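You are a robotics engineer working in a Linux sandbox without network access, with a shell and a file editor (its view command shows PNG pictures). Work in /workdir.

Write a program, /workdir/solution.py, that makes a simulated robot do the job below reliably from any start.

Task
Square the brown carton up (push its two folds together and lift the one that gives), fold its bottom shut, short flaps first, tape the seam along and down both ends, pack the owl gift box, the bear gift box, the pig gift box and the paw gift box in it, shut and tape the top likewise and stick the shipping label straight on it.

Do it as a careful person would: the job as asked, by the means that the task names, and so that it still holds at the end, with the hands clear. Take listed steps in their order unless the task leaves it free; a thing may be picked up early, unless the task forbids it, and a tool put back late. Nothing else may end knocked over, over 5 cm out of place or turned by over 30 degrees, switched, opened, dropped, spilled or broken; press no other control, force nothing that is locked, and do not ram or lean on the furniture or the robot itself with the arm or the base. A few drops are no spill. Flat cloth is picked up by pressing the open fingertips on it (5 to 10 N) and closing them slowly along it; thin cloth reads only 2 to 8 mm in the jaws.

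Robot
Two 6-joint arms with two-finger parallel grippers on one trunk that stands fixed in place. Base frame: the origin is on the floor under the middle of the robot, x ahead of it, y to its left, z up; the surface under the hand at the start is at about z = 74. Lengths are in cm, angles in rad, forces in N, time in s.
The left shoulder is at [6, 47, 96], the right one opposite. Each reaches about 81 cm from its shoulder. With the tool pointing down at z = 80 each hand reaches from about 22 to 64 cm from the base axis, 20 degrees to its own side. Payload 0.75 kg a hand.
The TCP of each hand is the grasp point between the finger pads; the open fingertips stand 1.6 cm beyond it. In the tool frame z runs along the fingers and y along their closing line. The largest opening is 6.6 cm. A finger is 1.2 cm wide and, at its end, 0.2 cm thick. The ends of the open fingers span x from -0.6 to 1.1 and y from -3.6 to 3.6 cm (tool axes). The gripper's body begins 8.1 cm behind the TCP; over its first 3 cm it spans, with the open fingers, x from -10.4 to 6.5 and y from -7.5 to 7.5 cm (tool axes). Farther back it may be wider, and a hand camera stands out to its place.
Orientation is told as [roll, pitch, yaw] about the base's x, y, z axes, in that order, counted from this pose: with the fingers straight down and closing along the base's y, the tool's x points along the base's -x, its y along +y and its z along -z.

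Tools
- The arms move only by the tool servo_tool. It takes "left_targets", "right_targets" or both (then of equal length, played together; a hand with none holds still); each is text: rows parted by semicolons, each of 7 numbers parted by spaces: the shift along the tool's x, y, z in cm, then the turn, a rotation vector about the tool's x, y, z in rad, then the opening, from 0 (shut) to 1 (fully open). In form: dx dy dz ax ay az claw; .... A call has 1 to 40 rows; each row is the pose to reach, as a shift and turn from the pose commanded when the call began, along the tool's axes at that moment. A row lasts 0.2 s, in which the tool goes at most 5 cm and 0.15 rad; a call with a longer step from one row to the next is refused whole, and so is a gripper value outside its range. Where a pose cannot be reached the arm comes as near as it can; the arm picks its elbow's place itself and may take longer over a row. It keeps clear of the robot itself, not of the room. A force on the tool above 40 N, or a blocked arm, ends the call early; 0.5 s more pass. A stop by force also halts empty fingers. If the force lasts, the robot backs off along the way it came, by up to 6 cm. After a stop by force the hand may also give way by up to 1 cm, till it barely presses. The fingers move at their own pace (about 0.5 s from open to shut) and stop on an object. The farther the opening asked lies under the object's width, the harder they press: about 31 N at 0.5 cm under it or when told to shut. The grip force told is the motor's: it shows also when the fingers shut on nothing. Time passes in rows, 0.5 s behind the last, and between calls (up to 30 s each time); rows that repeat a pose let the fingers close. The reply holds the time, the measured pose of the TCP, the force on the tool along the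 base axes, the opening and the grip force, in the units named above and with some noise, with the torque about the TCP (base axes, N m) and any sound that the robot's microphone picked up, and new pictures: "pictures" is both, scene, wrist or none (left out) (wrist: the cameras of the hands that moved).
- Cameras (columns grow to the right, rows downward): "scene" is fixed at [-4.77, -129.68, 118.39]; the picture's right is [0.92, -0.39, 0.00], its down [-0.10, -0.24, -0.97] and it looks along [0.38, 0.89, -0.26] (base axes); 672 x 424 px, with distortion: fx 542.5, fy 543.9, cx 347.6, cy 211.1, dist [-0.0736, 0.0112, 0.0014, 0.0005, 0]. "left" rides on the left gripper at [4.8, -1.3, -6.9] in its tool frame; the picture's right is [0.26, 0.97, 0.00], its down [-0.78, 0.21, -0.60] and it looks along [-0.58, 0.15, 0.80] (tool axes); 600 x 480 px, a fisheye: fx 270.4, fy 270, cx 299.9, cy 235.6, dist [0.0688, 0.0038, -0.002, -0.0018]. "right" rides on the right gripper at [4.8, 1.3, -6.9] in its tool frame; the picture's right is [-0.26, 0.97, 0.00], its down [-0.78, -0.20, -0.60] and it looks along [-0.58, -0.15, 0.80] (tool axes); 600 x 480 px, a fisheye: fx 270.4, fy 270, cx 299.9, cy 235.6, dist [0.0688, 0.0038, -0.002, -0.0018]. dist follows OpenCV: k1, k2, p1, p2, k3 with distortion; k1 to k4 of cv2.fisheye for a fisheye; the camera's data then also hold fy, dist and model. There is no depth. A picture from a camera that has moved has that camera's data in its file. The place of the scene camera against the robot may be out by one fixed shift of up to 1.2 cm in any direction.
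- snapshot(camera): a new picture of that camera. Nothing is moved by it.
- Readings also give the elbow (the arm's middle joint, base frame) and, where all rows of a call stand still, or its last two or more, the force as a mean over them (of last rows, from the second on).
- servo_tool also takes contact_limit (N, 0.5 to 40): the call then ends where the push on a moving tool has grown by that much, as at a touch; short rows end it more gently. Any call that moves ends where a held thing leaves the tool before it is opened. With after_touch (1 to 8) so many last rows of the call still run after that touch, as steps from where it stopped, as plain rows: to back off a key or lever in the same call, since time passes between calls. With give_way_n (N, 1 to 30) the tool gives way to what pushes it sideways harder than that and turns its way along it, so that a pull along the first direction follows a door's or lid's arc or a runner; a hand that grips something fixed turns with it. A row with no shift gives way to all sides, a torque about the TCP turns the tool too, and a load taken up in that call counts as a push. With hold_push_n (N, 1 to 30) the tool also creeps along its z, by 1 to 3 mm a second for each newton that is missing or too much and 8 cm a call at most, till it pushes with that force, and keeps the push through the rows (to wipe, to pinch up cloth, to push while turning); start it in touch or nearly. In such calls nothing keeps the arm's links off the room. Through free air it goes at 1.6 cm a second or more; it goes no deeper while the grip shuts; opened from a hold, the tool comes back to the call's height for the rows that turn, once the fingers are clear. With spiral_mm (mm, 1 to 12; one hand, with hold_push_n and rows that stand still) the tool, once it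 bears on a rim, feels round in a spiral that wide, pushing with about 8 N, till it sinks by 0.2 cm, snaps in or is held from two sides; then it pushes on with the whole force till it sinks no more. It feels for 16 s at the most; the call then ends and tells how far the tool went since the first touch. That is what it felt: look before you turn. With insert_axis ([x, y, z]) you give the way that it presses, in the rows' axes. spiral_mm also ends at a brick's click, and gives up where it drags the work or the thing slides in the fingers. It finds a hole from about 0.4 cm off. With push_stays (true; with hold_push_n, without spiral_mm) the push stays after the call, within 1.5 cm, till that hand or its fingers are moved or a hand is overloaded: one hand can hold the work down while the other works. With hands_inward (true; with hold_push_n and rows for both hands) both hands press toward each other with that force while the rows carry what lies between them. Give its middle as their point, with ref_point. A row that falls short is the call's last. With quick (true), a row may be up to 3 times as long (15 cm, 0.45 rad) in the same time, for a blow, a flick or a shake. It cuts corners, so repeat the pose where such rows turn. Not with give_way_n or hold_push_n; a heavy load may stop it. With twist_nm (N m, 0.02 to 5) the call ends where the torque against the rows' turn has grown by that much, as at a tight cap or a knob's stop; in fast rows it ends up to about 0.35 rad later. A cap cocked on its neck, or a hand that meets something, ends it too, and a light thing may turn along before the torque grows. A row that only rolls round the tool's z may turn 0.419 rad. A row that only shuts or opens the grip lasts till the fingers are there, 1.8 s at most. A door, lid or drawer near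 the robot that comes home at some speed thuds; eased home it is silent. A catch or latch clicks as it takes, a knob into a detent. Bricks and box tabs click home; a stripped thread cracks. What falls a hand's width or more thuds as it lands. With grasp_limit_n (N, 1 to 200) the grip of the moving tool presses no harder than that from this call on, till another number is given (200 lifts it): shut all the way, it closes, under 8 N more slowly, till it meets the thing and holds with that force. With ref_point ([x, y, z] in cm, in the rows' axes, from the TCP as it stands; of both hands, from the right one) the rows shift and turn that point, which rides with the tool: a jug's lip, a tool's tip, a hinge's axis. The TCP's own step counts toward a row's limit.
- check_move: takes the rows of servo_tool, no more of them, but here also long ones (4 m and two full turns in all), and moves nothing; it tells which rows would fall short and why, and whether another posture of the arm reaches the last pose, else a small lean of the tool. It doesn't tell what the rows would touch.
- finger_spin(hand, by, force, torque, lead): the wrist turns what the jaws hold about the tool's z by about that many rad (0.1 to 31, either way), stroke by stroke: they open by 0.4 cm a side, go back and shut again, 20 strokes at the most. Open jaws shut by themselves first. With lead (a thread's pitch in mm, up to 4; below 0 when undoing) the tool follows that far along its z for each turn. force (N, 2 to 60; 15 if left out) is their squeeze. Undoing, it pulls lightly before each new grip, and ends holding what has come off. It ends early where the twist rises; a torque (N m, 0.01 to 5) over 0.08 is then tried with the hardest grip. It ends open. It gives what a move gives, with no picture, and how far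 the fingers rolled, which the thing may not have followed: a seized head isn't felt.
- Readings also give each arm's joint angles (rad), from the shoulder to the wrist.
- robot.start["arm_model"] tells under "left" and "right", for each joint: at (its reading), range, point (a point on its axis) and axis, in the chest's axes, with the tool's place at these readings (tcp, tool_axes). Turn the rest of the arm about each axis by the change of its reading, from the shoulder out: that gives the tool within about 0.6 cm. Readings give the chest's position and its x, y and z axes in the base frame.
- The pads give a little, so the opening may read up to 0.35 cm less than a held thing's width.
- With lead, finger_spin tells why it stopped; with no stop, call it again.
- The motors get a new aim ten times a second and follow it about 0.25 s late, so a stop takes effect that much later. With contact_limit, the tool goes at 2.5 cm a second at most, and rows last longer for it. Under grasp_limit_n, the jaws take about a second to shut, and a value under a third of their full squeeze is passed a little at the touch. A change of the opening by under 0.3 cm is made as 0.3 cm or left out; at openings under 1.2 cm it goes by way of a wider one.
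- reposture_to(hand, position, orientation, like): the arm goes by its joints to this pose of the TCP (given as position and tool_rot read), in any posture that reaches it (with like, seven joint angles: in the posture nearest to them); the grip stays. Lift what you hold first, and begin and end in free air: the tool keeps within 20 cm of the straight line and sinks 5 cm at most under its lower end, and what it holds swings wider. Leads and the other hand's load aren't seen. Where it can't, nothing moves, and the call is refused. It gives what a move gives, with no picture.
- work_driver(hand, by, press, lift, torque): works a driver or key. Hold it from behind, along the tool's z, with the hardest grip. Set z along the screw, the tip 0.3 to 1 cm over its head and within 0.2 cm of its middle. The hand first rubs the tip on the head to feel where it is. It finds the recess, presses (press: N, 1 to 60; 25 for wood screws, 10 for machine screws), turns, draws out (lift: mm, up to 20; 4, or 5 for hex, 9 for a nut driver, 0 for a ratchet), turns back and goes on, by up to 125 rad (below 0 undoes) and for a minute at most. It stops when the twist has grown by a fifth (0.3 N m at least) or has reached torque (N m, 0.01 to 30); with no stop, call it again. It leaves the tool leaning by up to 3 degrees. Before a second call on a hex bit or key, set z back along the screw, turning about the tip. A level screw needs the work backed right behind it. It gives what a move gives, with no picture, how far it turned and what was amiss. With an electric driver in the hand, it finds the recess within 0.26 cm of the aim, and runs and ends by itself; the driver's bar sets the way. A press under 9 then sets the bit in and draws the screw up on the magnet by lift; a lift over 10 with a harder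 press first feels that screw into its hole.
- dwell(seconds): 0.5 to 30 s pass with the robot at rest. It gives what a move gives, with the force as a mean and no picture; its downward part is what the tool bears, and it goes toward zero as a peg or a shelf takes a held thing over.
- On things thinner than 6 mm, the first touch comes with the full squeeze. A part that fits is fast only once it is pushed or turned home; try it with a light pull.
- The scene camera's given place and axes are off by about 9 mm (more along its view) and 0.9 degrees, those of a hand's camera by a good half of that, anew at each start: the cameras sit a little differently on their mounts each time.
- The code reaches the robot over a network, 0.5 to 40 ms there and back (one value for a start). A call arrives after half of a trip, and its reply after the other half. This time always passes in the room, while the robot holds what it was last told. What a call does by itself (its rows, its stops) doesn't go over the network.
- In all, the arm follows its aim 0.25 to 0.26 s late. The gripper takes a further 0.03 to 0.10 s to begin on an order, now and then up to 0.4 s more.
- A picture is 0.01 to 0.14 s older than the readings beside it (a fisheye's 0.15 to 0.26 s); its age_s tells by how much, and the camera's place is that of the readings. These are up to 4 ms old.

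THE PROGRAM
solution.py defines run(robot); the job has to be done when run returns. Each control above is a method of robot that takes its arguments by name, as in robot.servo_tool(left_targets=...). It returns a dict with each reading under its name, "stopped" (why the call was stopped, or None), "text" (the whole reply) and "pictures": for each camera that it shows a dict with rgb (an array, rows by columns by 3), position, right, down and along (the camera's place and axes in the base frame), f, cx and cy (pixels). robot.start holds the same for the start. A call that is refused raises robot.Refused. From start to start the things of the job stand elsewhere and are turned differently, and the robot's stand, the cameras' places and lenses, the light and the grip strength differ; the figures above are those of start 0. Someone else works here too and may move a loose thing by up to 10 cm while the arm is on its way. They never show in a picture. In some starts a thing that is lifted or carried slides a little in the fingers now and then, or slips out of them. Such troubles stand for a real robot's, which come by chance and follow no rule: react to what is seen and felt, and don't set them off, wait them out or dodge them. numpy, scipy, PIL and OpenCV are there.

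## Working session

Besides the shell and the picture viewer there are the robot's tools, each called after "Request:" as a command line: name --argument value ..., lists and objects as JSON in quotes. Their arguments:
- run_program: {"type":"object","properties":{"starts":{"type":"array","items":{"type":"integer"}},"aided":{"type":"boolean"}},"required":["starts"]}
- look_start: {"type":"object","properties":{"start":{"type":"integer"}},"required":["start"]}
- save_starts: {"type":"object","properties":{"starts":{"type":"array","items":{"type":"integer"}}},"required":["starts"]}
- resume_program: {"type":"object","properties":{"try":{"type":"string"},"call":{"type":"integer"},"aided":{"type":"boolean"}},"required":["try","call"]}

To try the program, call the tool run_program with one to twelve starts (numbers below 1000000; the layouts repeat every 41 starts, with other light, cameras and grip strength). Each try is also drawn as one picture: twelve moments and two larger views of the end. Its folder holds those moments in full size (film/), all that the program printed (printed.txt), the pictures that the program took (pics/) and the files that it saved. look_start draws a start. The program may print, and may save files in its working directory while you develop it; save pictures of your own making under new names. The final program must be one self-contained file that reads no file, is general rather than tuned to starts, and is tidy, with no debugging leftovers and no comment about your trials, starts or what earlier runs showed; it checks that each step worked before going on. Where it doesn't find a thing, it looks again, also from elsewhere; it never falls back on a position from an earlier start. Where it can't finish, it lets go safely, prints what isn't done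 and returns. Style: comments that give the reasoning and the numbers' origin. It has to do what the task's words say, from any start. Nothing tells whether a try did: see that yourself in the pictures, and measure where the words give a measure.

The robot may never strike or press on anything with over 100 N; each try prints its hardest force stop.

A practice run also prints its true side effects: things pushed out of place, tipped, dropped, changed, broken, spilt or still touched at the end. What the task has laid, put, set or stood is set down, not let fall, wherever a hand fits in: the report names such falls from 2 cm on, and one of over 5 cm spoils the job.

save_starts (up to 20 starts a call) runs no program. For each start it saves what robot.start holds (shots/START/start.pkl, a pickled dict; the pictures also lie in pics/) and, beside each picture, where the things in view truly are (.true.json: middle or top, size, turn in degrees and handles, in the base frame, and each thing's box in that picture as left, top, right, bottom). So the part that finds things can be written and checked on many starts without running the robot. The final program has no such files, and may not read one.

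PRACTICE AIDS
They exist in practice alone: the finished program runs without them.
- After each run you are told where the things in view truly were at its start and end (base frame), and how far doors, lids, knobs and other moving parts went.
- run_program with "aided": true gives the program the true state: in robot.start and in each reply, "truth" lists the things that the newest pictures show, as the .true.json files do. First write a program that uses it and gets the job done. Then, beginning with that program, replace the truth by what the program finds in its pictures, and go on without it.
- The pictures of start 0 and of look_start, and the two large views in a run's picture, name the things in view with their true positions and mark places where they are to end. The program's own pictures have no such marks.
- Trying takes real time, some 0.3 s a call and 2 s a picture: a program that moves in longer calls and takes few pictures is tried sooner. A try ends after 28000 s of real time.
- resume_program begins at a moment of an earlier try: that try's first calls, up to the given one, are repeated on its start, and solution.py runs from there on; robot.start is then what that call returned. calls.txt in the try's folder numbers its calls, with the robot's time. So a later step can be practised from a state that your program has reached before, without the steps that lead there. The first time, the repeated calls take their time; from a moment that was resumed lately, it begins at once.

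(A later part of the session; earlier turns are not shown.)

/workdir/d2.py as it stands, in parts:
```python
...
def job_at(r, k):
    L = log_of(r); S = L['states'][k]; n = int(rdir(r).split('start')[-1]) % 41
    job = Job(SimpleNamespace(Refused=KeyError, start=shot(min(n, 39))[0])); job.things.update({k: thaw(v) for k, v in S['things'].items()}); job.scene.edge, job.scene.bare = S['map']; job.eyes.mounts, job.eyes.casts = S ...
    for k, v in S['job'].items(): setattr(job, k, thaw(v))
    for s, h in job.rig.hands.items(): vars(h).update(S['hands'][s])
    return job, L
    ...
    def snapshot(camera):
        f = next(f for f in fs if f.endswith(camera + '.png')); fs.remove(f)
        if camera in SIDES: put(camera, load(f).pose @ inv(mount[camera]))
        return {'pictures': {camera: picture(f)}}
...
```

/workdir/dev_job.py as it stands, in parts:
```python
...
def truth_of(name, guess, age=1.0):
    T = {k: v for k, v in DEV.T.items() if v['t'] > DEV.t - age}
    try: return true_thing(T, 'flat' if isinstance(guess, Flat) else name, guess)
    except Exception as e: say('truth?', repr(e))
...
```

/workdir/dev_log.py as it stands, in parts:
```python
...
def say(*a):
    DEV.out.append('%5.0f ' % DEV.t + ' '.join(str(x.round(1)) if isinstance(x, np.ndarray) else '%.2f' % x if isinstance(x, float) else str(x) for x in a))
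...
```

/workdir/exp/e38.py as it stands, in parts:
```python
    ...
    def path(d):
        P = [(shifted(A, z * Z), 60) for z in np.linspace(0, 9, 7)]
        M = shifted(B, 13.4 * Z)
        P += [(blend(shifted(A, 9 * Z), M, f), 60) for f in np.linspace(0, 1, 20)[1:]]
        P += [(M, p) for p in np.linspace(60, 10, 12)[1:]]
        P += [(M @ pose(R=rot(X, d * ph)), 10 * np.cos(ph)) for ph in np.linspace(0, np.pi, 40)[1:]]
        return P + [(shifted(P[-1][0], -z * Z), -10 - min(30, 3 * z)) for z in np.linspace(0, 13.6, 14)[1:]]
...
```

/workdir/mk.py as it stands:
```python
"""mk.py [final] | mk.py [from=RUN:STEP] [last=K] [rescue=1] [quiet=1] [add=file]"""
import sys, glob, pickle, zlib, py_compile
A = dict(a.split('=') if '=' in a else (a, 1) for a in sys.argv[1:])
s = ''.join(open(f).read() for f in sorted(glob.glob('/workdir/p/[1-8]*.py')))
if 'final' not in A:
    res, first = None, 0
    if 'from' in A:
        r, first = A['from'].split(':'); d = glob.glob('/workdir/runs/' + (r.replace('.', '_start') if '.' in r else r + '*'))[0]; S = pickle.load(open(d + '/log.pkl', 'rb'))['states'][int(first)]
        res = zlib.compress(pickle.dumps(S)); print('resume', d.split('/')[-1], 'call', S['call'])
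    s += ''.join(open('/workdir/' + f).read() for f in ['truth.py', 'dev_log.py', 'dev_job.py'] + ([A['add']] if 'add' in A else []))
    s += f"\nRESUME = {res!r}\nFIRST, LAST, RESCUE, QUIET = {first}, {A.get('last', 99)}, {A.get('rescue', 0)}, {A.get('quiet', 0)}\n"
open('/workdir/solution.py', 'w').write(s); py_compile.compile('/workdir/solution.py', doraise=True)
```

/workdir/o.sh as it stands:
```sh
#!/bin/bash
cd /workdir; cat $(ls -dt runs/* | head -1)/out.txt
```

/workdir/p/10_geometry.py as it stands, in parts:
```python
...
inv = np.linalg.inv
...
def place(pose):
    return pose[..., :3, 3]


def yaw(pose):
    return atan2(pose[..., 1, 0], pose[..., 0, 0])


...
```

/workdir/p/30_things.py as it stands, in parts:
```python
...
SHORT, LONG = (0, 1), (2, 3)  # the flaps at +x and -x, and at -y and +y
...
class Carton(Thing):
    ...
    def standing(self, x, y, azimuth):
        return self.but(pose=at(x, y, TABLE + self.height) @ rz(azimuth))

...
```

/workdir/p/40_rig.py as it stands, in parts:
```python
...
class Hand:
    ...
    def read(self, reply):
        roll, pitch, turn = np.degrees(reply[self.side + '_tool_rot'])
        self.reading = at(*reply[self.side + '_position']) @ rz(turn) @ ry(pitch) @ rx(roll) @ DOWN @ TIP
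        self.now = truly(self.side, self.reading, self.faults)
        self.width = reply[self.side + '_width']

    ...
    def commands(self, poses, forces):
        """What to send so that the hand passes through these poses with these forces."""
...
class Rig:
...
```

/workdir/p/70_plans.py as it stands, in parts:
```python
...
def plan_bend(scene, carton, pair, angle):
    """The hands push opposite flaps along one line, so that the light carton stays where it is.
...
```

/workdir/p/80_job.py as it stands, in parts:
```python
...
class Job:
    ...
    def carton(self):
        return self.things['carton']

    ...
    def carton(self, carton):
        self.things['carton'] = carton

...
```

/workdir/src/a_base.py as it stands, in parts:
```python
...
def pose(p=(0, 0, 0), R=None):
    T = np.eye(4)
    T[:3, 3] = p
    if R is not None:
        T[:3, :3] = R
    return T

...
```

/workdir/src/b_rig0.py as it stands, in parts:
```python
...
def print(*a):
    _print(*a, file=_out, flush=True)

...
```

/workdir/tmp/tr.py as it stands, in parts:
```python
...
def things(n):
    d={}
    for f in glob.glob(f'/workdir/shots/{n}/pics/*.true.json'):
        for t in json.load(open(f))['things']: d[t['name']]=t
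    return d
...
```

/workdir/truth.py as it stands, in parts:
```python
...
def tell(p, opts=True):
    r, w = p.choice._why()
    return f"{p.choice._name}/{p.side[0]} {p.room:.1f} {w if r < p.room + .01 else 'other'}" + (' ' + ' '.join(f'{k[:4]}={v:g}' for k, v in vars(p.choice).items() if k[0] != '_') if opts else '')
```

```bash
cd /workdir && for s in 68 79 75 111; do echo "--- $s"; sed -n '/== 4/,$p' runs/113_start$s/out.txt | cut -c1-190 | head -34; done; sed -n '/^class Carton/,/^class Gun/p' p/30_things.py | head -120
```

```text
--- 68
  441 == 4 stand it up
  451 #24 see carton rs 0.96 err [-0.5 -0.1 -0.   0.1] [ 0  0  0 -1 -1] true [ 33.7  -6.   82.4 -93.4] [2 0 0 1 0]
  456   width 0.27 miss [ 0.2 -0.   0. ]
  470 == 5 fold the short bottom flaps
  479 #25 BAD carton ls 0.90 err [-0.7 -0.5 -0.  -1.4] [ 2  0  0  3 -1] true [ 36.7 -10.4  92.1 143.7] [ 0  0  0  1 -1]
  496 #26 BAD carton lrs 0.80 err [-0.7 -0.4 -0.  -0.5] [ 1  1 -1  1 -1] true [ 36.7 -10.4  92.1 143.7] [ 0  0  0  1 -1]
  521    held [ 36.1 -10.   92.1 130.3] [ 14   0   0 -36 -35]
  532 #27 BAD carton ls 0.91 err [-0.6 -0.3 -0.1 -0.4] [ 0  0  1  1 -1] true [ 36.2  -9.9  92.1 128.7] [  4   0   0 -18 -18]
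  550 #28 see carton lrs 0.89 err [-0.5 -0.2 -0.  -0.4] [ 0  4  0  0 -2] true [ 36.2  -9.9  92.1 128.7] [  4   0   0 -18 -18]
  550    bend/l 0.4 finger-0x16x18@18 lean=8 tilt=0 roll=-180
  550    bend/r 0.1 finger-0x16x18@18 lean=0 tilt=15 roll=135
  565 STOP stopped in row 25 (left hand): the force on the tool passed its limit at 40 N (the readings are from after the stop); the commanded pose is now the me
  565 TROUBLE stopped in row 25 (left hand): the force on the tool passed its limit at 40 N (the readings are from after the stop); the commanded pose is now the measured one < fold_short:24
  582 #29 BAD carton ls 0.97 err [-0.6 -0.5  0.1 -0.3] [ 1 -1  0 -1  1] true [  34.3   -7.1   92.1 -179. ] [-11   3  12 -19 -18]
  582 == 5 fold the short bottom flaps
  598 #30 BAD carton ls 0.92 err [-0.6 -0.4 -0.   0.1] [ 0 -2  2 11  0] true [  34.3   -7.1   92.1 -179. ] [-11   3  12 -19 -18]
  609 #31 see carton rs 0.91 err [-0.6 -0.1 -0.1  0.3] [0 0 0 1 0] true [  34.3   -7.1   92.1 -179. ] [-11   3  12 -19 -18]
  614   width 0.24 miss [ 0.1 -0.1 -0.1]
  630 #32 BAD carton ls 0.92 err [-0.6 -0.4 -0.1 -0.2] [ 0  1 -1 -1 -2] true [ 36.8  -8.8  92.1 146.7] [-14   3  12 -19 -18]
  639 #33 see carton lrs 0.91 err [-0.6 -0.1 -0.  -0.4] [ 1  2  0  4 -2] true [ 36.8  -8.8  92.1 146.7] [-14   3  12 -19 -18]
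  639    bend/l 0.3 finger-0x16x18@18 lean=8 tilt=-15 roll=-180
  639    bend/r 0.2 finger-0x16x18@18 lean=0 tilt=0 roll=135
  648 TROUBLE a flap is jammed < fold_short:2420 bend:2403
  664 #34 BAD carton ls 0.99 err [-0.7 -0.4  0.1  0.5] [ 0  0  0 -2  1] true [  39.5  -13.1   92.1 -170.7] [-27   5  12 -34 -18]
  664 == 5 fold the short bottom flaps
  676 #35 BAD carton ls 0.97 err [-0.6 -0.4  0.   0.8] [-1 -1  0 -1 -1] true [  39.5  -13.1   92.1 -170.7] [-27   5  12 -34 -18]
  687 #36 see carton rs 0.95 err [-0.7 -0.2 -0.   0.6] [-1 -5 -1  0 -1] true [  39.5  -13.1   92.1 -170.7] [-27   5  12 -34 -18]
  692   width 0.24 miss [ 0.  -0.1 -0.1]
  707 #37 BAD carton ls 0.90 err [-0.7 -0.3 -0.   0.4] [-1  0 -1 -1 -1] true [ 36.  -10.5  92.1 136.5] [-22   4  12 -34 -18]
  718 #38 BAD carton rs 0.93 err [-0.7  0.  -0.   0.5] [-1  2 -2  3  0] true [ 36.  -10.5  92.1 136.5] [-22   4  12 -34 -18]
  722   width 0.24 miss [ 0.2  0.1 -0. ]
  737 #39 see carton ls 0.90 err [-0.6 -0.2 -0.1  0.5] [ 0  1 -2 -1 -1] true [ 36.8  -9.9  92.1 141.3] [-22   4  12 -34 -18]
  751 #40 see carton lrs 0.89 err [-0.6 -0.2  0.  -0.6] [ 1  2  0  3 -1] true [ 36.8  -9.9  92.1 141.3] [-22   4  12 -34 -18]
  751    bend/l 0.3 finger-0x16x18@18 lean=8 tilt=-15 roll=-180
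--- 79
  400 == 4 stand it up
  411 #19 see carton rs 0.97 err [-0.2 -0.3 -0.1  0.4] [-2  3 -1  0  0] true [ 35.3 -15.4  82.4 -78.5] [2 0 0 1 0]
  416   width 0.26 miss [0.1 0.3 0.2]
  429 == 5 fold the short bottom flaps
  438 #20 see carton ls 0.99 err [-0.3 -0.1 -0.1 -0.6] [ 2  1  0 -1 -1] true [ 36.4 -10.2  92.1 142.8] [0 0 0 1 0]
  451 #21 see carton lrs 0.95 err [-0.2 -0.2 -0.2 -0.4] [ 2 -1 -2  1  1] true [ 36.4 -10.2  92.1 142.8] [0 0 0 1 0]
  468    held [ 36.2 -10.1  92.1 136.3] [  8   0   0 -44 -39]
  479 #22 see carton ls 1.00 err [-0.2 -0.2 -0.2 -0.6] [ 1  0 -1  0 -1] true [ 36.4 -10.3  92.1 136.5] [  6   0   0 -24 -20]
  492 #23 see carton lrs 0.98 err [-0.3 -0.1 -0.2 -1.3] [ 1  0 -1 -1 -2] true [ 36.4 -10.3  92.1 136.5] [  6   0   0 -24 -20]
  492    bend/l 0.4 finger-0x16x18@18 lean=8 tilt=0 roll=-180
  492    bend/r 0.4 finger-0x16x18@18 lean=8 tilt=0 roll=-180
  499 STOP stopped in row 27 (left hand): the force on the tool passed its limit at 44 N (the readings are from after the stop); the commanded pose is now the me
  499 TROUBLE stopped in row 27 (left hand): the force on the tool passed its limit at 44 N (the readings are from after the stop); the commanded pose is now the measured one < fold_short:24
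  515 #24 see carton ls 1.02 err [-0.3 -0.5 -0.   0.2] [1 1 0 0 0] true [ 38.  -10.1  92.1 142.5] [-19  30  26 -24 -21]
  515 == 5 fold the short bottom flaps
  548 #25 see carton ls 1.02 err [-0.3 -0.3 -0.1 -0.2] [ 0  0  0 -1  0] true [ 38.  -10.1  92.1 142.5] [-19  30  26 -24 -21]
  556 STOP stopped in row 27 (left hand): the arm was blocked; the commanded pose is now the measured one
  556 TROUBLE stopped in row 27 (left hand): the arm was blocked; the commanded pose is now the measured one < fold_short:2417 lead_to:2389 slide:2373 approach:2163 approach:2838 reach:2150 
  561 == 5 fold the short bottom flaps
  568 #26 see carton ls 1.01 err [-0.3 -0.1 -0.2  0.4] [ 0  1 -2  0  1] true [ 38.  -10.1  92.1 142.5] [-19  30  26 -24 -21]
  576 #27 see carton rs 1.01 err [-0.1  0.3 -0.2  0.1] [ 1  1 -2  2 -2] true [ 38.  -10.1  92.1 142.5] [-19  30  26 -24 -21]
  581   width 0.26 miss [ 0.1 -0.1 -0.2]
  593 #28 see carton ls 0.99 err [-0.3 -0.1 -0.2  0.1] [ 0  1 -2  0  1] true [ 36.2  -9.6  92.1 141.9] [-17  30  26 -23 -21]
  608 #29 see carton lrs 0.97 err [-0.3 -0.2 -0.1 -0.4] [ 0  1  0 -3 -3] true [ 36.2  -9.6  92.1 141.9] [-17  30  26 -23 -21]
  608    bend/l 0.3 finger-0x16x18@18 lean=8 tilt=-15 roll=-180
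  608    bend/r 0.2 finger-0x16x18@18 lean=0 tilt=0 roll=135
  613 STOP stopped in row 20 (right hand): the force on the tool passed its limit at 46 N (the readings are from after the stop); the commanded pose is now the m
  613 TROUBLE stopped in row 20 (right hand): the force on the tool passed its limit at 46 N (the readings are from after the stop); the commanded pose is now the measured one < fold_short:2
  629 #30 see carton ls 1.05 err [-0.3 -0.2 -0.1 -0.2] [1 1 0 0 2] true [ 37.8  -9.6  92.1 149.1] [ -8  34  38 -24 -21]
  629 == 5 fold the short bottom flaps
  641 #31 see carton ls 1.04 err [-0.3 -0.4 -0.1 -0.3] [ 1  0 -1 -1  2] true [ 37.8  -9.6  92.1 149.1] [ -8  34  38 -24 -21]
  652 #32 see carton rs 1.01 err [-0.   0.2 -0.1  0.2] [ 1  0 -1  4 -1] true [ 37.8  -9.6  92.1 149.1] [ -8  34  38 -24 -21]
  656   width 0.26 miss [-0.1 -0.1 -0.1]
  669 #33 see carton ls 0.99 err [-0.2 -0.1 -0.2  0.3] [ 0  1 -1  0  0] true [ 36.7  -9.6  92.1 142.8] [ -8  34  38 -23 -19]
--- 75
  461 == 4 stand it up
  476 #23 BAD carton rs 0.93 err [-0.8 -0.8  0.3  0.2] [-1  0  0  2  1] true [ 31.7 -24.8  82.4 -84.9] [1 0 0 0 0]
  481   width 0.27 miss [0.1 0.2 0. ]
  496 == 5 fold the short bottom flaps
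  506 #24 see carton ls 1.01 err [-0.6 -0.1  0.  -0.2] [-1 -2 -1 -2 -2] true [ 34.7  -8.7  92.1 105. ] [0 0 0 0 0]
  524 #25 see carton lrs 0.87 err [-0.7 -0.   0.  -0. ] [ 0  1 -2  2 -3] true [ 34.7  -8.7  92.1 105. ] [0 0 0 0 0]
  550    held [ 33.8  -9.   92.1 101.6] [  4   0   0 -47 -32]
  564 #26 BAD carton ls 1.01 err [-0.7  0.1  0.1 -0.3] [ 0  1 -2 -1 -1] true [ 33.5  -8.6  92.1 101.4] [  1   0   0 -26 -16]
  582 #27 see carton lrs 0.99 err [-0.6 -0.1  0.  -0. ] [ 0 -3 -1  0 -2] true [ 33.5  -8.6  92.1 101.4] [  1   0   0 -26 -16]
  582    bend/l 0.2 finger-0x16x18@18 lean=0 tilt=0 roll=-135
  582    bend/r 0.3 finger-0x16x18@18 lean=8 tilt=0 roll=-180
  615    held [ 33.7  -8.6  92.1 100.3] [  1 153 152 -26 -16]
  627 #28 BAD carton ls 1.07 err [-0.7  0.1  0.1 -0.3] [ 0  0 -1 -2  0] true [ 33.7  -8.6  92.1 100.3] [  1  93  93 -26 -16]
  627 == 6 fold the long bottom flaps
  631 #29 BAD carton ls 1.03 err [-0.8 -0.1  0.1 -0.4] [ 0  0  0 -2  1] true [ 33.7  -8.6  92.1 100.3] [  1  93  93 -26 -16]
  643 #30 BAD carton rs 1.04 err [-0.8 -0.1  0.1 -0.3] [ 0  1 -2 -2  3] true [ 33.7  -8.6  92.1 100.3] [  1  93  93 -26 -16]
  648   width 0.24 miss [ 0.1 -0.1 -0.1]
  664 #31 BAD carton ls 1.03 err [-0.7  0.1  0.  -0.4] [ 0 -5  0 -3  2] true [ 36.6 -14.   92.1 135.5] [ -1  93  93 -26 -15]
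  674 #32 see carton lrs 1.02 err [-0.6  0.1  0.1 -0.7] [ 0 -8 -1  0  1] true [ 36.6 -14.   92.1 135.5] [ -1  93  93 -26 -15]
  674    bend/l 0.7 finger-0x16x8@14 lean=42 tilt=40 roll=45
  707    held [ 36.4 -14.   92.1 136.1] [-2 93 93 90 90]
  723 #33 BAD carton ls 1.05 err [-0.6  0.4  0.  -0.3] [ 0 -7 -1  0  0] true [ 36.6 -14.   92.1 136.1] [-2 93 93 53 53]
  729 real 984 s, 214 calls, 98 pictures
--- 111
  476 == 4 stand it up
  490 #21 see carton rs 1.01 err [-0.1  0.1  0.1 -0.7] [ 1  0 -1 -2  1] true [ 33.1 -26.8  82.4 -92.9] [1 0 0 0 0]
  495   width 0.27 miss [ 0.2  0.2 -0.1]
  507 == 5 fold the short bottom flaps
  516 #22 see carton ls 0.90 err [-0.1 -0.6  0.  -0.1] [ 0  0 -2  5 -1] true [ 36.3  -9.3  92.1 141.9] [0 0 0 0 0]
  528 #23 see carton lrs 0.89 err [-0.  -0.4 -0.1  0. ] [ 0  0 -1 -2  1] true [ 36.3  -9.3  92.1 141.9] [0 0 0 0 0]
  552    held [ 35.9  -9.2  92.1 131.5] [ 13   0   0 -44 -37]
  563 #24 see carton ls 0.98 err [-0.  -0.3  0.   0.3] [ 0  1  0 -1  1] true [ 37.  -10.4  92.1 131. ] [  1   0   0 -23 -20]
  578 #25 see carton lrs 0.97 err [ 0.1 -0.2  0.2 -0.1] [ 0  2  1 -5  0] true [ 37.  -10.4  92.1 131. ] [  1   0   0 -23 -20]
  578    bend/l 0.3 finger-0x16x18@18 lean=8 tilt=-15 roll=-180
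  578    bend/r 0.2 finger-0x16x18@18 lean=0 tilt=15 roll=135
  610    held [ 37.1 -10.2  92.1 131.5] [  1 150 149 -23 -19]
  624 #26 see carton ls 1.05 err [-0.2 -0.4  0.1  0.1] [  0 -10   1   0   2] true [ 37.1 -10.2  92.1 131.5] [  1  91  91 -23 -19]
  624 == 6 fold the long bottom flaps
  627 #27 see carton ls 0.97 err [-0.1 -0.5  0.  -0.2] [  1 -10   2  -1   2] true [ 37.1 -10.2  92.1 131.5] [  1  91  91 -23 -19]
  639 #28 see carton rs 1.01 err [-0.1 -0.5  0.1 -0.6] [ 1  1 -3  0  0] true [ 37.1 -10.2  92.1 131.5] [  1  91  91 -23 -19]
  644   width 0.24 miss [ 0.1  0.  -0. ]
  659 #29 see carton ls 0.98 err [-0.  -0.2 -0.  -0.5] [ 0 -6  0  2  1] true [ 36.4 -10.1  92.1 141.7] [ -2  91  91 -23 -18]
  667 #30 see carton lrs 1.04 err [-0.1 -0.4  0.  -0.1] [ 0 -1  0  2  1] true [ 36.4 -10.1  92.1 141.7] [ -2  91  91 -23 -18]
  667    bend/l 1.0 finger-0x16x8@14 lean=42 tilt=28 roll=-135
  701    held [ 37.1  -9.4  92.1 141.7] [-2 91 90 90 90]
  713 #31 see carton ls 0.99 err [-0.  -0.3  0.1  0.4] [-1 -5  3  7  0] true [ 37.2  -9.2  92.1 141.5] [-2 91 90 53 53]
  719 real 897 s, 210 calls, 98 pictures
class Carton(Thing):
    """The squared carton. Its frame is in the middle of the rim that is worked on, level with the
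    long flaps' creases, with x along the seam and z out of the carton.

    `flaps` are the angles of that rim's flaps, 0 when straight and 90 when shut. `floored` says
    that the other end is shut, `skew` by how much the walls are out of square.
    """
    HALVES = WIDTH, WIDTH, LENGTH, LENGTH

    def __init__(self, pose, flaps=(0, 0, 0, 0), floored=False, skew=0.0):
        super().__init__(pose)
        self.flaps, self.floored, self.skew = vec(*flaps), floored, skew

    @property
    def height(self):
        return WALL + (BOARD / 2 if self.floored else FLAP)

    def standing(self, x, y, azimuth):
        return self.but(pose=at(x, y, TABLE + self.height) @ rz(azimuth))

    def fallen(self):
        """Standing, or lying on a long wall; with one end shut, also upside down."""
        shut = self.floored or self.flaps.min() > 80
        carton = Carton(None, floored=shut).standing(*self.middle[:2], yaw(self.pose))
        middle = carton.pose @ at(z=WIDTH + BOARD - carton.height)
        facing = 180 * (self.pose[:3, 2] @ middle[:3, 1] > 0)
        lying = [carton.but(pose=middle @ rz(turn) @ rx(90) @ at(z=WALL / 2)) for turn in (facing, facing + 180)]
        return [carton, *lying, Carton(None, [90] * 4).put_at(carton)][:4 if shut else 2]

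    def put_at(self, other):
        return self.standing(*place(other.pose)[:2], yaw(other.pose))

    def with_flaps(self, pair, angle):
        flaps = self.flaps.copy()
        flaps[list(pair)] = angle
        return self.but(flaps=flaps)

    @property
    def creases(self):
        """A frame at the middle of each flap's crease: x points inward, z out of the carton.
        The short flaps are creased one board lower, so that the long ones can lie on them."""
        ends = rz(vec(180, 0)) @ at(-LENGTH) @ rz(self.skew) @ at(-BOARD / 2, 0, -BOARD)
        sides = rz(vec(90, -90) + self.skew) @ at(-WIDTH) @ rz(-self.skew) @ at(-BOARD / 2)
        return np.concatenate([ends, sides])

    @property
    def parts(self):
        """The four flaps, then the four walls."""
        creases, down = self.creases, self.height / 2
        flaps, walls = creases @ ry(self.flaps) @ at(z=FLAP / 2), creases @ at(z=-down)
        return ([Block(p, vec(BOARD / 2, h, FLAP / 2)) for p, h in zip(flaps, self.HALVES)]
                + [Block(p, vec(BOARD / 2, h, down)) for p, h in zip(walls, self.HALVES)])

    def panels(self, step):
        """The rims of the flaps, which are cut 0.25 cm narrow, and of the walls."""
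        rims = []
        for crease, angle, half, low in zip(self.creases, self.flaps, self.HALVES, (BOARD, BOARD, 0, 0)):
            down = self.height / 2 - low
            rims += [rectangle(crease @ ry(angle) @ at(z=FLAP / 2) @ ry(-90), FLAP / 2, half - 0.25, step),
                     rectangle(crease @ at(z=-down) @ ry(-90), down, half + BOARD / 2, step)]
        return rims

    @property
    def outline(self):
        return np.concatenate(self.panels(1.0))

    def varied(self, change, frame):
        return super().varied(change, frame).but(skew=self.skew + change[6], flaps=self.flaps + change[7:])

    @property
    def bulk(self):
        top = FLAP * max(0, cos(self.flaps).max())
        half = vec(LENGTH + BOARD, WIDTH + BOARD, (top + self.height) / 2)
        return moved(at(z=top - half[2]), filling(half, 2.5))


def raised(flat, angle):
    """The carton as it lies once its short walls have risen so, with its frame at the bottom rim."""
    middle = at(-WALL / 2, -WIDTH * cos(angle), BOARD + WIDTH * sin(angle))
    return Carton(flat.pose @ middle @ rz(-90) @ rx(90), skew=angle - 90)


def flattened(carton):
    """The reverse: how a lying carton would lie if flat, and how far its short walls have risen."""
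    if isinstance(carton, Flat):
        return carton, Flat.ANGLE
    angle = 90 + carton.skew
    pose = carton.pose @ inv(raised(Flat(at()), angle).pose)
    return Flat(at(*place(pose)[:2], TABLE) @ rz(yaw(pose))), angle


# ==== The room that is left =======================================================================

# The robot's own bench, the arms' feet and the post behind them.
FIXED = [Block(at(-2.5, 0, 80.3), vec(20.5, 60, 3)), Block(at(-22, 3, 125), vec(5, 9, 45)),
         Block(at(5, 47, 88), vec(9, 9, 5)), Block(at(5, -47, 88), vec(9, 9, 5))]
TABLE_TOP = Block(at(50, 0, TABLE - 50), vec(200, 200, 50))
MAP_X, MAP_Y = np.arange(10, 95, 0.5), np.arange(-95, 70, 0.5)

# One way of doing a step: the hand and its waypoints, the least clearance on the way, how much is
# wrong with it in all, the balls that it sweeps, and the values of the options that it took.
Plan = namedtuple('Plan', 'side path room cost swept choice')


def shortfall(room, enough):
    """What too little clearance costs; a collision costs far more."""
    return np.maximum(enough - room, 0) ** 2 + 30 * np.maximum(0.1 - room, 0)


def total_cost(plans):
    return sum(plan.cost for plan in plans)


def least_room(plans):
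    return min(plan.room for plan in plans)


class Scene:
    """What is known of the table: the job's things, its near edge, and where else it is bare."""
```

```bash
cd /workdir && cat probe.py; cat tmp/v2.py; awk '{ if ($0 ~ /^ *(2[2-4][0-9]) /) print substr($0,1,150) }' runs/113_start68/calls.txt | head -40; head -3 runs/113_start68/calls.txt | cut -c1-200; ls runs/113_start68; sed -n '/def move/,/def glide/p' p/40_rig.py
```

```text
def run(robot):
    s = robot.start
    for k in s:
        if any(w in k for w in ('position', 'tool_rot', 'wrist_force', 'joint', 'reach')) and 'chest' not in k: print(k, s[k])
    for c in ('scene', 'left', 'right'):
        r = robot.snapshot(camera=c)
import sys
exec(open('/workdir/d2.py').read())
ims = []
for r in sys.argv[1:]:
    d = rdir(r)
    for c in ('scene', 'left', 'right'):
        f = sorted(glob.glob(f'{d}/pics/*_{c}.png'))[-1]
        ims.append(np.array(Image.open(f).convert('RGB'))[:300, 60:435] if c == 'scene' else f)
sheet(ims, 3, 500)
220 399.4 s servo_tool
221 404.9 s servo_tool
222 409.4 s servo_tool
223 414.0 s servo_tool
224 429.5 s dwell
225 429.5 s snapshot
226 434.8 s servo_tool
227 436.1 s servo_tool
228 438.8 s servo_tool
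229 440.2 s servo_tool
230 441.2 s dwell
231 441.2 s snapshot
232 441.2 s snapshot
233 450.1 s servo_tool
234 451.2 s dwell
235 451.2 s snapshot
236 451.2 s snapshot
237 454.7 s servo_tool
238 456.4 s servo_tool
239 464.9 s servo_tool
240 466.7 s servo_tool
241 468.2 s servo_tool
242 469.9 s servo_tool
243 472.4 s servo_tool
244 477.8 s servo_tool
245 478.8 s dwell
246 478.8 s snapshot
247 478.8 s snapshot
248 491.9 s servo_tool
249 494.8 s servo_tool
1 0.1 s snapshot
2 0.1 s snapshot
3 0.2 s snapshot
calls.txt
film
film.png
log.pkl
out.txt
pics
printed.txt
solution.py
    def move(self, ways, speed=8.0, stay=0, **limits):
        """Takes the hands straight from waypoint to waypoint, in step with each other.

        `ways` gives each hand its poses or pushes. A row lasts 0.2 s; in it a hand turns at most
        6.5 degrees and its push changes by at most 1.5 N, which bends the arm by up to 1.3 cm.
        """
        keys = {side: [Push(self.hands[side].aim, self.hands[side].force)]
                + [key if isinstance(key, Push) else Push(key, 0 * Z) for key in way]
                for side, way in ways.items()}
        poses, forces = ({side: [] for side in ways} for _ in range(2))
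        for k in range(1, max(map(len, keys.values()))):
            legs = {side: (way[min(k, len(way)) - 1], way[min(k, len(way) - 1)])
                    for side, way in keys.items()}
            rows = max(max(*np.divide(apart(a.pose, b.pose), (0.2 * speed, min(0.7 * speed, 6.5))),
                           norm(b.force - a.force) / 1.5, 1) for a, b in legs.values())
            shares = np.linspace(0, 1, int(np.ceil(rows)) + 1)[1:]
            for side, (a, b) in legs.items():
                poses[side] += list(blend(a.pose, b.pose, shares))
                forces[side] += list(a.force + np.outer(shares, b.force - a.force))
        commands = {}
        for side in ways:
            hand = self.hands[side]
            commands[side] = hand.commands(poses[side] + poses[side][-1:] * stay,
                                           np.array(forces[side] + forces[side][-1:] * stay))
            hand.aim, hand.force = keys[side][-1]
        # A trim, or friction that changes sides, may make a step too long for one row.
        legs = {side: list(zip([self.hands[side].sent, *way], way)) for side, way in commands.items()}
        rows = np.max([[np.divide(apart(*leg), (4.5, 8)) for leg in way] for way in legs.values()], (0, 2))
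        return self.send({side: np.concatenate([blend(*leg, np.linspace(0, 1, int(n) + 2)[1:])
                                                for leg, n in zip(way, rows)])
                          for side, way in legs.items()}, **limits)

    def glide(self, ways, speed=8.0):
```

```bash
cd /workdir && sed -n '80,200p' dev_job.py; sed -n '/def send/,/def move/p' p/40_rig.py; sed -n '/^class Hand/,/^class Rig/p' p/40_rig.py
```

```text
    for k, v in S['job'].items(): setattr(job, k, thaw(v))
    for s, h in job.rig.hands.items(): vars(h).update(S['hands'][s])
_einit = Eyes.__init__
def einit(self, rig):
    if RESUME: self.rig, self.scene, self.views = rig, rig.scene, []
    else: _einit(self, rig)
Eyes.__init__ = einit
_steps = Job.steps
def steps(job):
    if RESUME: restore(job, pickle.loads(zlib.decompress(RESUME)))
    def wrapped(k, title, step):
        def go():
            DEV.states.setdefault(k, save(job)); say('==', k, title)
            try: step()
            except job.troubles as e: say('TROUBLE', e, '<', ' '.join(f'{f.name}:{f.lineno}' for f in traceback.extract_tb(e.__traceback__)[1:-1])); raise
        return title, go
    return [wrapped(k, *s) for k, s in enumerate(_steps(job), 1) if FIRST <= k <= LAST]
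Job.steps = steps
_run = run
def run(robot): dev_run(Proxy(robot), _run)
def watch(cls, name, fmt=lambda self, r, *a, **k: [r]):
    f = getattr(cls, name)
    def g(self, *a, **k):
        r = f(self, *a, **k); o = fmt(self, r, *a, **k)
        if o is not None: say(' ', name, *o)
        return r
    setattr(cls, name, g)
watch(Job, 'touch_table', lambda self, r, *a: [r] if abs(r) > .4 else None)
def peek(rig, tag='peek'):
    rig.robot.snapshot(camera='scene'); th = rig.scene.things.get('carton'); tr = truth_of('carton', th if isinstance(th, Carton) else lying(th))
    if tr: say('  ', tag, np.r_[place(tr.pose), yaw(tr.pose)], np.r_[tr.skew, tr.flaps].round().astype(int))
    return tr
watch(Rig, 'wait', lambda self, r, s: peek(self, 'held') and None if s > 5 and not QUIET else None)
watch(Eyes, 'sees_tape', lambda self, r, *a: None if r == 1 else [r, a])
_let_go = Job.let_go
def let_go(self):
    try: _let_go(self)
    except Exception as e: say('LET GO', repr(e), '<', ' '.join(f'{f.name}:{f.lineno}' for f in traceback.extract_tb(e.__traceback__)[1:-1])); raise
Job.let_go = let_go
    def send(self, commands, **limits):
        """Plays poses row by row. Tells whether a touch that was asked for ended them early."""
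        for first in range(0, len(next(iter(commands.values()))), 40):
            rows = {}
            for side, poses in commands.items():
                hand, poses = self.hands[side], poses[first:first + 40]
                steps = to_steps(TIP @ inv(hand.sent) @ poses @ inv(TIP))
                rows[side + '_targets'] = '; '.join(
                    ' '.join('%.4f' % v for v in (*s[:3], *np.radians(s[3:]), hand.claw))
                    for s in steps)
                hand.sent = poses[-1]
            reply = self.take(self.robot.servo_tool(**rows, **limits))
            why = reply['stopped'] or next((key for key in reply if 'out of reach' in key), None)
            if why:
                touched = 'contact_limit' in limits and 'as much as was asked' in why
                for side in SIDES:
                    if side in commands or side + ' hand' in why:
                        self.hands[side].halt()
                expect(touched, why)
                return True
        return False

    def move(self, ways, speed=8.0, stay=0, **limits):
class Hand:
    """One hand: where it is meant to be (`aim`), was sent (`sent`) and is (`now`)."""

    def __init__(self, side, reply):
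        self.side, self.load, self.faults = side, Load(), np.zeros(9)
        self.read(reply)
        self.claw = min(self.width / JAW, 1.0)
        self.halt()

    def read(self, reply):
        roll, pitch, turn = np.degrees(reply[self.side + '_tool_rot'])
        self.reading = at(*reply[self.side + '_position']) @ rz(turn) @ ry(pitch) @ rx(roll) @ DOWN @ TIP
        self.now = truly(self.side, self.reading, self.faults)
        self.width = reply[self.side + '_width']

    def correct(self, faults):
        self.faults = self.faults + faults
        now = truly(self.side, self.reading, self.faults)
        self.aim, self.now = now @ inv(self.now) @ self.aim, now

    def halt(self):
        self.aim, self.sent = self.now, self.reading
        self.force, self.drag = 0 * Z, SAG / FRICTION

    @property
    def miss(self):
        return place((self.now - self.aim) @ at(*self.load.contact))

    def hold(self, thing, grip):
        self.load = Load(moved(inv(grip), thing.bulk), grip, thing.WEIGHT,
                         *apply(inv(grip), [thing.BALANCE, thing.CONTACT]))

    def trim(self, share):
        """Rows count from the robot's last command, which is never told. A hand that rests off
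        its aim in free air shows that this lies elsewhere than thought."""
        self.sent = self.sent @ blend(at(), inv(self.aim) @ self.now, share)

    def bulk(self):
        return arm_bulk(self.side, posture(self.side, self.now)[0], self.claw, self.load.bulk)

    def commands(self, poses, forces):
        """What to send so that the hand passes through these poses with these forces."""
        joints = posture(self.side, at(*-self.faults[6:]) @ [self.aim, *poses])[0]
        drags = []
        for step in wrap(np.diff(joints, axis=0)):
            self.drag = np.clip(self.drag + step / 0.23, -1, 1)
            drags.append(self.drag)
        joints = joints[1:]
        points = [self.load.contact, self.load.balance]
        nudged = tip_at(self.side, joints[:, None] + np.degrees(1e-4) * np.eye(6))
        levers = (apply(nudged, points) - apply(tip_at(self.side, joints), points)[:, None]) / 1e-4
        torques = np.einsum('njk,nk->nj', levers[:, :, 0], forces)
        torques += levers[:, :, 1, 2] * self.load.weight
        joints = joints - self.faults[:6] + FRICTION * drags - SAG + np.degrees(torques / STIFFNESS)
        return tip_at(self.side, np.clip(joints, JOINT_LOW, JOINT_HIGH))


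class Rig:
```

```bash
cd /workdir && cat > add_trace.py <<'EOF'

_send0 = Rig.send
def send_traced(self, commands, **limits):
    f = sys._getframe(); names = []
    while f: names.append(f.f_code.co_name); f = f.f_back
    if names[1:3] != ['move', 'bend']: return _send0(self, commands, **limits)
    n = len(commands[LEFT])
    for a in [0] + list(range(6, n, 3)):
        b = 6 if a == 0 else a + 3
        try: _send0(self, {s: c[a:b] for s, c in commands.items()}, **limits)
        finally:
            self.robot.snapshot(camera='scene'); tr = truth_of('carton', self.scene.things['carton'])
            say(' r%d' % b, np.r_[place(tr.pose)[:2], yaw(tr.pose)], np.r_[tr.skew, tr.flaps].round().astype(int), *[x for h in self.hands.values() for x in (place(inv(tr.pose) @ h.now), 'm', h.miss @ tr.pose[:3, :3])])
    return False
import sys
Rig.send = send_traced
def attempt1(self, title, step):
    try: step(); return True
    except self.troubles as t: print(t); return False
Job.attempt = attempt1
EOF
python3 mk.py from=113.68:5 last=5 add=add_trace.py
```

```text
resume 113_start68 call 242
```

Request:
resume_program --try "113_start68" --call 242 --aided true

```text
start 68: the program ran to its end; ended at 578 s after 57 calls; force stops 1, the hardest at 40 N; side effects: none; picture: runs/114_start68/film.png
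truly, at the start (base frame, cm): brown carton middle [41.6, -9.3, 74.2], turned -90.0 degrees; owl gift box middle [44.1, 17.6, 76.1], turned -79.0 degrees; brown carton inside top [37.1, -9.2, 82.3], turned -90.0 degrees; bear gift box middle [33.9, 24.2, 75.6], turned -177.0 degrees; pig gift box middle [44.3, 7.2, 75.7], turned 15.0 degrees; paw gift box middle [35.2, 15.5, 75.4], turned 32.0 degrees; shipping label middle [55.5, 12.1, 81.5], turned -96.0 degrees; label feeder middle [58.1, 11.8, 77.7], turned -96.0 degrees; brown carton left wall middle [41.6, -6.2, 74.8], turned to 2.0 degrees (shut 90.0, open 0.0); brown carton left bottom flap middle [32.9, -6.2, 74.8], turned to 0.0 degrees (shut 90.0, open 0.0); brown carton front bottom flap middle [32.5, -9.2, 74.2], turned to 0.0 degrees (shut 90.0, open 0.0); brown carton left top flap middle [50.4, -6.3, 74.8], turned to 0.0 degrees (shut 90.0, open 0.0); brown carton front top flap middle [50.7, -9.3, 74.2], turned to 0.0 degrees (shut 90.0, open 0.0); brown carton back bottom flap middle [32.3, -25.2, 75.1], turned to 0.0 degrees (shut 90.0, open 0.0); brown carton right bottom flap middle [32.7, -28.2, 74.5], turned to -0.0 degrees (shut 90.0, open 0.0); brown carton back wall middle [41.5, -25.2, 75.1], turned to 178.0 degrees (shut 90.0, open 0.0)
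truly, at the end (base frame, cm): brown carton middle [44.3, -1.2, 87.1], turned 134.0 degrees; owl gift box middle [52.4, 28.5, 76.1], turned -80.0 degrees; brown carton inside top [38.4, -6.9, 91.6], turned 134.0 degrees; bear gift box middle [62.1, 30.0, 75.6], turned -140.0 degrees; pig gift box middle [42.1, 36.1, 75.7], turned 20.0 degrees; paw gift box middle [56.3, 40.3, 75.4], turned -120.0 degrees; shipping label middle [55.5, 12.1, 81.5], turned -97.0 degrees; brown carton left bottom flap middle [44.0, -11.2, 95.8], turned to 11.3 degrees (shut 90.0, open 0.0); brown carton back bottom flap middle [27.8, -7.3, 96.0], turned to -19.5 degrees (shut 90.0, open 0.0); brown carton left wall middle [44.3, -11.9, 87.1], turned to 63.9 degrees (shut 90.0, open 0.0); brown carton right bottom flap middle [29.0, 3.9, 95.8], turned to 6.2 degrees (shut 90.0, open 0.0); little owl middle [36.5, 56.0, 75.9], turned -90.0 degrees; brown carton back wall middle [28.8, -6.4, 87.1], turned to 116.1 degrees (shut 90.0, open 0.0); brown carton right wall middle [28.9, 4.3, 87.1], turned to 63.9 degrees (shut 90.0, open 0.0); picket fence middle [44.5, 57.5, 75.9], turned -90.0 degrees; red tape gun middle [47.8, -53.4, 76.9], turned 0.0 degrees
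truly, parts that move: brown carton left wall turns from 90 (shut) to 0 (open) degrees: 2 at the start, 2 to 135 on the way, 63.9 at the end; brown carton left bottom flap turns from 90 (shut) to 0 (open) degrees: 0 at the start, 0 to 26.6 on the way, 11.3 at the end; brown carton front bottom flap turns from 90 (shut) to 0 (open) degrees: 0 at the start, -36.8 to 1.2 on the way, -18.6 at the end; brown carton left top flap turns from 90 (shut) to 0 (open) degrees: 0 at the start, 0 to 14.2 on the way, 6 at the end; brown carton front top flap turns from 90 (shut) to 0 (open) degrees: 0 at the start, -6 to 3.5 on the way, -1.9 at the end; brown carton back bottom flap turns from 90 (shut) to 0 (open) degrees: 0 at the start, -37.9 to 0 on the way, -19.5 at the end; brown carton right bottom flap turns from 90 (shut) to 0 (open) degrees: -0 at the start, -0 to 16.4 on the way, 6.2 at the end; brown carton back wall turns from 90 (shut) to 0 (open) degrees: 178 at the start, 45 to 178 on the way, 116.1 at the end
stopped in row 3 (left hand): the force on the tool passed its limit at 40 N (the readings are from after the stop); the commanded pose is now the measured one
Not done: fold the short bottom flaps
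```

```bash
cd /workdir && ./o.sh | cut -c1-200
```

```text
  470 == 5 fold the short bottom flaps
  479 #0 BAD carton ls 0.86 err [-0.7 -0.6 -0.1 -0.9] [ 1  0 -1  2 -1] true [ 36.7 -10.4  92.1 143.7] [ 0  0  0  1 -1]
  497 #1 BAD carton lrs 0.78 err [-0.7 -0.4 -0.  -0.5] [ 1 -1 -1  1 -1] true [ 36.7 -10.4  92.1 143.7] [ 0  0  0  1 -1]
  508  r6 [ 36.9 -10.  143.9] [ 0  0  0  0 -1] [ 0.3 -4.3  5.2] m [0.2 6.4 0.3] [0.4 6.5 6.1] m [ 0.  -6.4  1.1]
  509  r9 [ 36.7  -9.8 136.5] [ 6  0  0 -7 -6] [ 1.  -5.5  5.4] m [-0.2  5.1  0.5] [-1.   8.6  6.5] m [ 0.6 -4.2  1.2]
  510  r12 [ 36.7  -9.8 132.8] [ 11   0   0 -15 -13] [ 1.4 -6.9  5.3] m [-0.5  3.6  0.4] [-1.7  9.5  6.4] m [ 0.7 -3.1  1.1]
  511  r15 [ 36.5 -10.1 130.7] [ 14   0   0 -23 -18] [ 2.  -8.2  5.1] m [-0.4  2.5  0.2] [-2.1 10.1  6.3] m [ 0.7 -2.1  0.9]
  512  r18 [ 36.4 -10.3 130.5] [ 15   0   0 -28 -21] [ 2.3 -8.9  4.9] m [-0.2  2.1 -0. ] [-2.2 10.6  6.1] m [ 0.6 -1.4  0.7]
  513  r21 [ 36.4 -10.3 130.5] [ 15   0   0 -30 -27] [ 2.5 -9.1  4.8] m [ 0.   1.9 -0. ] [-2.4 11.3  5.8] m [ 0.4 -0.7  0.5]
  514  r24 [ 36.4 -10.3 130.7] [ 15   0   0 -31 -32] [ 2.7 -9.1  4.6] m [ 0.3  1.9 -0.3] [-2.4 12.   5.6] m [ 0.3 -0.   0.3]
  515  r27 [ 36.4 -10.2 130.5] [ 15   0   0 -32 -36] [ 2.8 -9.1  4.4] m [ 0.4  1.8 -0.4] [-2.6 12.3  5.5] m [0.2 0.2 0.1]
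  526    held [ 36.6 -10.   92.1 130.5] [ 15   0   0 -33 -38]
  536 #2 see carton ls 0.92 err [-0.6 -0.2 -0.1 -0.6] [ 1  0  0  0 -1] true [ 36.6  -9.4  92.1 128.5] [  8   0   0 -17 -20]
  554 #3 see carton lrs 0.92 err [-0.5 -0.3 -0.1 -0.6] [ 1  4  2  0 -2] true [ 36.6  -9.4  92.1 128.5] [  8   0   0 -17 -20]
  554    bend/l 0.3 rail-0x22x8@18 lean=8 tilt=0 roll=-180
  554    bend/r 0.1 finger-0x16x18@18 lean=0 tilt=15 roll=135
  557  r6 [ 36.6  -9.4 128.5] [  7   0   0 -17 -20] [13.  -1.2  5.9] m [ 4.5 -0.3 10.3] [-12.7   2.    5.3] m [-4.5 -0.2  9.7]
  558  r9 [ 37.3  -9.9 126. ] [ -4  11  17 -17 -20] [11.  -0.8  5.9] m [ 1.6 -0.5 10.2] [-10.3   1.8   5.1] m [-2.7 -0.4  9.7]
  559  r12 [ 34.4  -9.8 146.5] [-41  10  22 -17 -20] [ 4.4 -5.4  4.4] m [-1.8 -0.4  8.8] [-7.9  2.5  4.4] m [ 0.9 -0.8  9. ]
  560  r15 [ 35.   -8.8 153. ] [-49  15  23 -25 -20] [ 2.5 -4.4  2.1] m [-3.3  0.1  6.5] [-6.5  4.   1.9] m [ 1.7 -1.3  6.5]
  562  r18 [ 35.4  -8.  157. ] [-54  16  26 -32 -20] [ 2.  -3.8  0.8] m [-3.5  0.3  5.1] [-6.   5.  -0.5] m [ 1.8 -1.7  4. ]
  563  r21 [ 35.6  -8.1 156.4] [-54  12  27 -35 -20] [ 2.2 -4.2  0.9] m [-3.5 -0.2  5.3] [-6.5  4.9 -1. ] m [ 1.2 -1.8  3.3]
  564 STOP stopped in row 3 (left hand): the force on the tool passed its limit at 40 N (the readings are from after the stop); the commanded pose is now the mea
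  564  r24 [ 35.8  -7.8 156.4] [-53   9  26 -37 -20] [ 2.5 -4.5  1.2] m [0. 0. 0.] [-6.8  4.8 -1.1] m [0. 0. 0.]
  564 TROUBLE stopped in row 3 (left hand): the force on the tool passed its limit at 40 N (the readings are from after the stop); the commanded pose is now the measured one < fold_short:2420 bend:240
  578 real 569 s, 31 calls, 26 pictures
```

```bash
cd /workdir && sed -n '/^def pointing/,/^def /p' p/10_geometry.py; grep -n "SPLAY\|EASED\|SHORT_FOLD\|LONG_FOLD" p/*.py | head -12; sed -n '/^def hand_balls/,/^def /p;/^def hand_bulk/,/^def /p' p/20_arm.py; grep -n "^def \|^tan\|^sin\|^cos" p/10_geometry.py p/20_arm.py | tr '\n' ' '; grep -n "^def " d2.py | cut -c1-150
```

```text
def pointing(azimuth, lean, roll=0.0, tilt=0.0):
    """Fingers `lean` from straight down toward `azimuth`, and `tilt` to the left of that.

    At roll 0 they close across the lean, with the hand's camera on the underside.
    """
    return rz(azimuth) @ rx(tilt) @ ry(-np.asarray(lean)) @ rz(roll) @ DOWN


def place(pose):
p/70_plans.py:484:SHORT_FOLD, LONG_FOLD = 145, 90  # a crease that is held for 20 s keeps 0.6 of its bend
p/70_plans.py:485:EASED, SPREAD = -20, -45  # flaps that stand so are out of a hand's way, or of a loaded one's
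p/70_plans.py:486:SPLAY, SPLAYED = {EASED: -35, SPREAD: -72}, (EASED, EASED, SPREAD, SPREAD)
p/70_plans.py:535:        yield from taping_plans(scene, upright_at(carton, SPLAYED))
p/70_plans.py:538:        yield plan_turn_over(scene, shut, upright_at(carton, SPLAYED).standing(x, y + 6, 105))
p/70_plans.py:541:        for end in (carton.with_flaps(LONG, EASED), upright_at(carton, SPLAYED)):
p/70_plans.py:542:            yield from plan_bend(scene, end.with_flaps(SHORT, 90), LONG, LONG_FOLD)
p/70_plans.py:552:        for end in (carton.with_flaps(LONG, EASED), upright_at(carton, SPLAYED)):
p/70_plans.py:553:            yield from plan_bend(scene, end, SHORT, SHORT_FOLD)
p/70_plans.py:556:        yield from plan_bend(scene, carton, LONG, SPLAY[EASED])
p/70_plans.py:573:        yield plan_slide(scene, carton, upright_at(taping, SPLAYED))
p/70_plans.py:575:            yield from plan_bend(scene, carton.with_flaps(pair, 0), pair, SPLAY[SPLAYED[pair[0]]])
def hand_bulk(side, claw, load=NOTHING):
    finger = FINGER + vec(0, 3.3 * claw, 0, 0, 0)
    camera = hand_part((*CAMERA[side] + (0.5, 0, -0.7), 1.4))
    return np.vstack([finger, finger * (1, -1, 1, 1, 1), camera, PALM, load])


def arm_bulk(side, joints, claw, load=NOTHING):
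p/10_geometry.py:27:def expect(condition, complaint): p/10_geometry.py:38:def norm(vectors): p/10_geometry.py:42:def vec(*numbers): p/10_geometry.py:46:def sin(angle): p/10_geometry.py:50:def cos(angle): p/10_geometry.py:54:def atan2(y, x): p/10_geometry.py:58:def wrap(angle, period=360): p/10_geometry.py:62:def at(x=0.0, y=0.0, z=0.0): p/10_geometry.py:70:def about(axis, angle): p/10_geometry.py:84:def pointing(azimuth, lean, roll=0.0, tilt=0.0): p/10_geometry.py:92:def place(pose): p/10_geometry.py:96:def yaw(pose): p/10_geometry.py:100:def apply(pose, points): p/10_geometry.py:105:def to_steps(pose): p/10_geometry.py:111:def from_steps(steps): p/10_geometry.py:119:def blend(first, last, share): p/10_geometry.py:123:def apart(first, last): p/10_geometry.py:129:def near(first, last, distance, angle): p/10_geometry.py:133:def lattice(*ranges): p/10_geometry.py:137:def options(**ranges): p/10_geometry.py:142:def chain(*paths): p/20_arm.py:17:def links(side, joints): p/20_arm.py:27:def tip_at(side, joints): p/20_arm.py:31:def posture(side, tip): p/20_arm.py:48:def truly(side, reading, faults): p/20_arm.py:53:def joint_room(joints, span): p/20_arm.py:61:def balls(centres, radius, depth=0.0): p/20_arm.py:67:def moved(pose, bulk): p/20_arm.py:71:def hand_part(*rows): p/20_arm.py:90:def hand_bulk(side, claw, load=NOTHING): p/20_arm.py:96:def arm_bulk(side, joints, claw, load=NOTHING): p/20_arm.py:106:def gap_between(some, others): p/20_arm.py:115:def gap_to_itself(bulk, load): 5:def rdir(n=None):
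7:def picture(f):
9:def load(f): return View(f[:-4].split('_')[-1], picture(f))
10:def shot(n):
15:def sheet(ims, cols=3, w=600, names=None, out='/workdir/tmp/a.png'):
35:def start_views(S):
38:def start_scene(n):
55:def draw(sc, extra=(), dots=None, k=2):
65:def overlay(v, pose, dashes, blocks=(), col=(0, 255, 0), k=1, im=None):
71:def pmap(f, xs):
74:def old_log(r):
82:def bare_bulk(reply): return np.vstack([Hand(s, reply).bulk() for s in SIDES])
84:def log_of(r):
91:def eyes_of(n):
93:def err(th, tr):
98:def show(v, *things, k=1, mask=None):
103:def thaw(x):
107:def job_at(r, k):
113:def surveyed(r):
121:def look_at(r, k, L=None):
128:def looks_sheet(r, ks, w=450, cols=4):
133:def trace(r, t0, t1, side=RIGHT, F=np.eye(4), P=np.eye(4)):
138:def film(r, t):
140:def legs(r, end='top', t0=0):
149:def freeze(x): return (type(x).__name__, {k: v for k, v in vars(x).items() if k != 'parts'}) if isinstance(x, Thing) else x
150:def dry_at(n, k):
155:def pics_of(r): return sorted(glob.glob(rdir(r) + '/pics/*.png'), key=lambda f: (int(os.path.basename(f).split('_')[0]), f))
156:def replay_survey(r, hook=None):
171:def eyes_after_survey(r):
190:def told(c): return f'{place(c.pose).round(1)} {yaw(c.pose):.0f} skew {c.skew:.1f} flaps {c.flaps.round()}'
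```

```bash
cd /workdir && sed -n 71,89p p/20_arm.py; sed -n 107,112p d2.py; cat > tmp/b1.py <<'EOF'
exec(open('/workdir/d2.py').read())
for n, (x, y, a) in {68: (36.0, -10.8, 143.2), 79: (36.2, -10.4, 142.4), 111: (36.3, -9.7, 141.9), 75: (34, -8.7, 105)}.items():
    job = job_at((113, n), 5); c = job.carton.standing(x, y, a)
    for p in plan_bend(job.scene, c, LONG, -35):
        T = inv(c.pose) @ p.path[4]
        print(n, tell(p), place(T).round(1), 'dir', T[:3, 2].round(2))
EOF
python3 tmp/b1.py
```

```text
def hand_part(*rows):
    rows = np.array(rows, float)
    return balls(rows[:, :3], rows[:, 3], -rows[:, 2])


NOTHING = np.zeros((0, 5))
# A finger is a wedge: its back flares by 22 degrees, its sides by 12.
FINGER = hand_part(*[(x, r, z, r) for x in (-0.4, 0.4) for r, z in
                     ((0.3, -0.3), (0.5, -1.3), (0.8, -2.6), (1.25, -4.3), (1.9, -6.6))],
                   (-0.2, 2, -8.8, 2.1))
# The rail that the fingers run on, the motor behind it, and the bracket opposite the camera.
PALM = hand_part(*[(x, y, -11, 1.7) for x in (-1.15, 0.65) for y in np.linspace(-6.2, 6.2, 5)],
                 *[(-0.25, 0, z, 3.2) for z in (-13.6, -16.1, -18.6, -21.6)],
                 (3, 0, -10.4, 1.5), (-4.8, 0, -14.1, 2),
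                 (-10, -1, -11.2, 1.5), (-10, 1, -11.2, 1.5), (-8.9, 0, -13.2, 2.9))
CAMERA = {side: vec(4.8, 1.3 * MIRROR[side], -6.9) - place(TIP) for side in SIDES}
ROD_RADII = [3.2] * 3 + [2.4] * 4 + [3.6, 3.2] + [2.4] * 4  # from the wrist toward the shoulder


def job_at(r, k):
    L = log_of(r); S = L['states'][k]; n = int(rdir(r).split('start')[-1]) % 41
    job = Job(SimpleNamespace(Refused=KeyError, start=shot(min(n, 39))[0])); job.things.update({k: thaw(v) for k, v in S['things'].items()}); job.scene.edge, job.scene.bare = S['map']; job.eyes.mounts, job.eyes.casts = S['eyes']
    for k, v in S['job'].items(): setattr(job, k, thaw(v))
    for s, h in job.rig.hands.items(): vars(h).update(S['hands'][s])
    return job, LTraceback (most recent call last):
  File "/workdir/tmp/b1.py", line 3, in <module>
    job = job_at((113, n), 5); c = job.carton.standing(x, y, a)
                                   ^^^^^^^^^^
AttributeError: 'tuple' object has no attribute 'carton'
```

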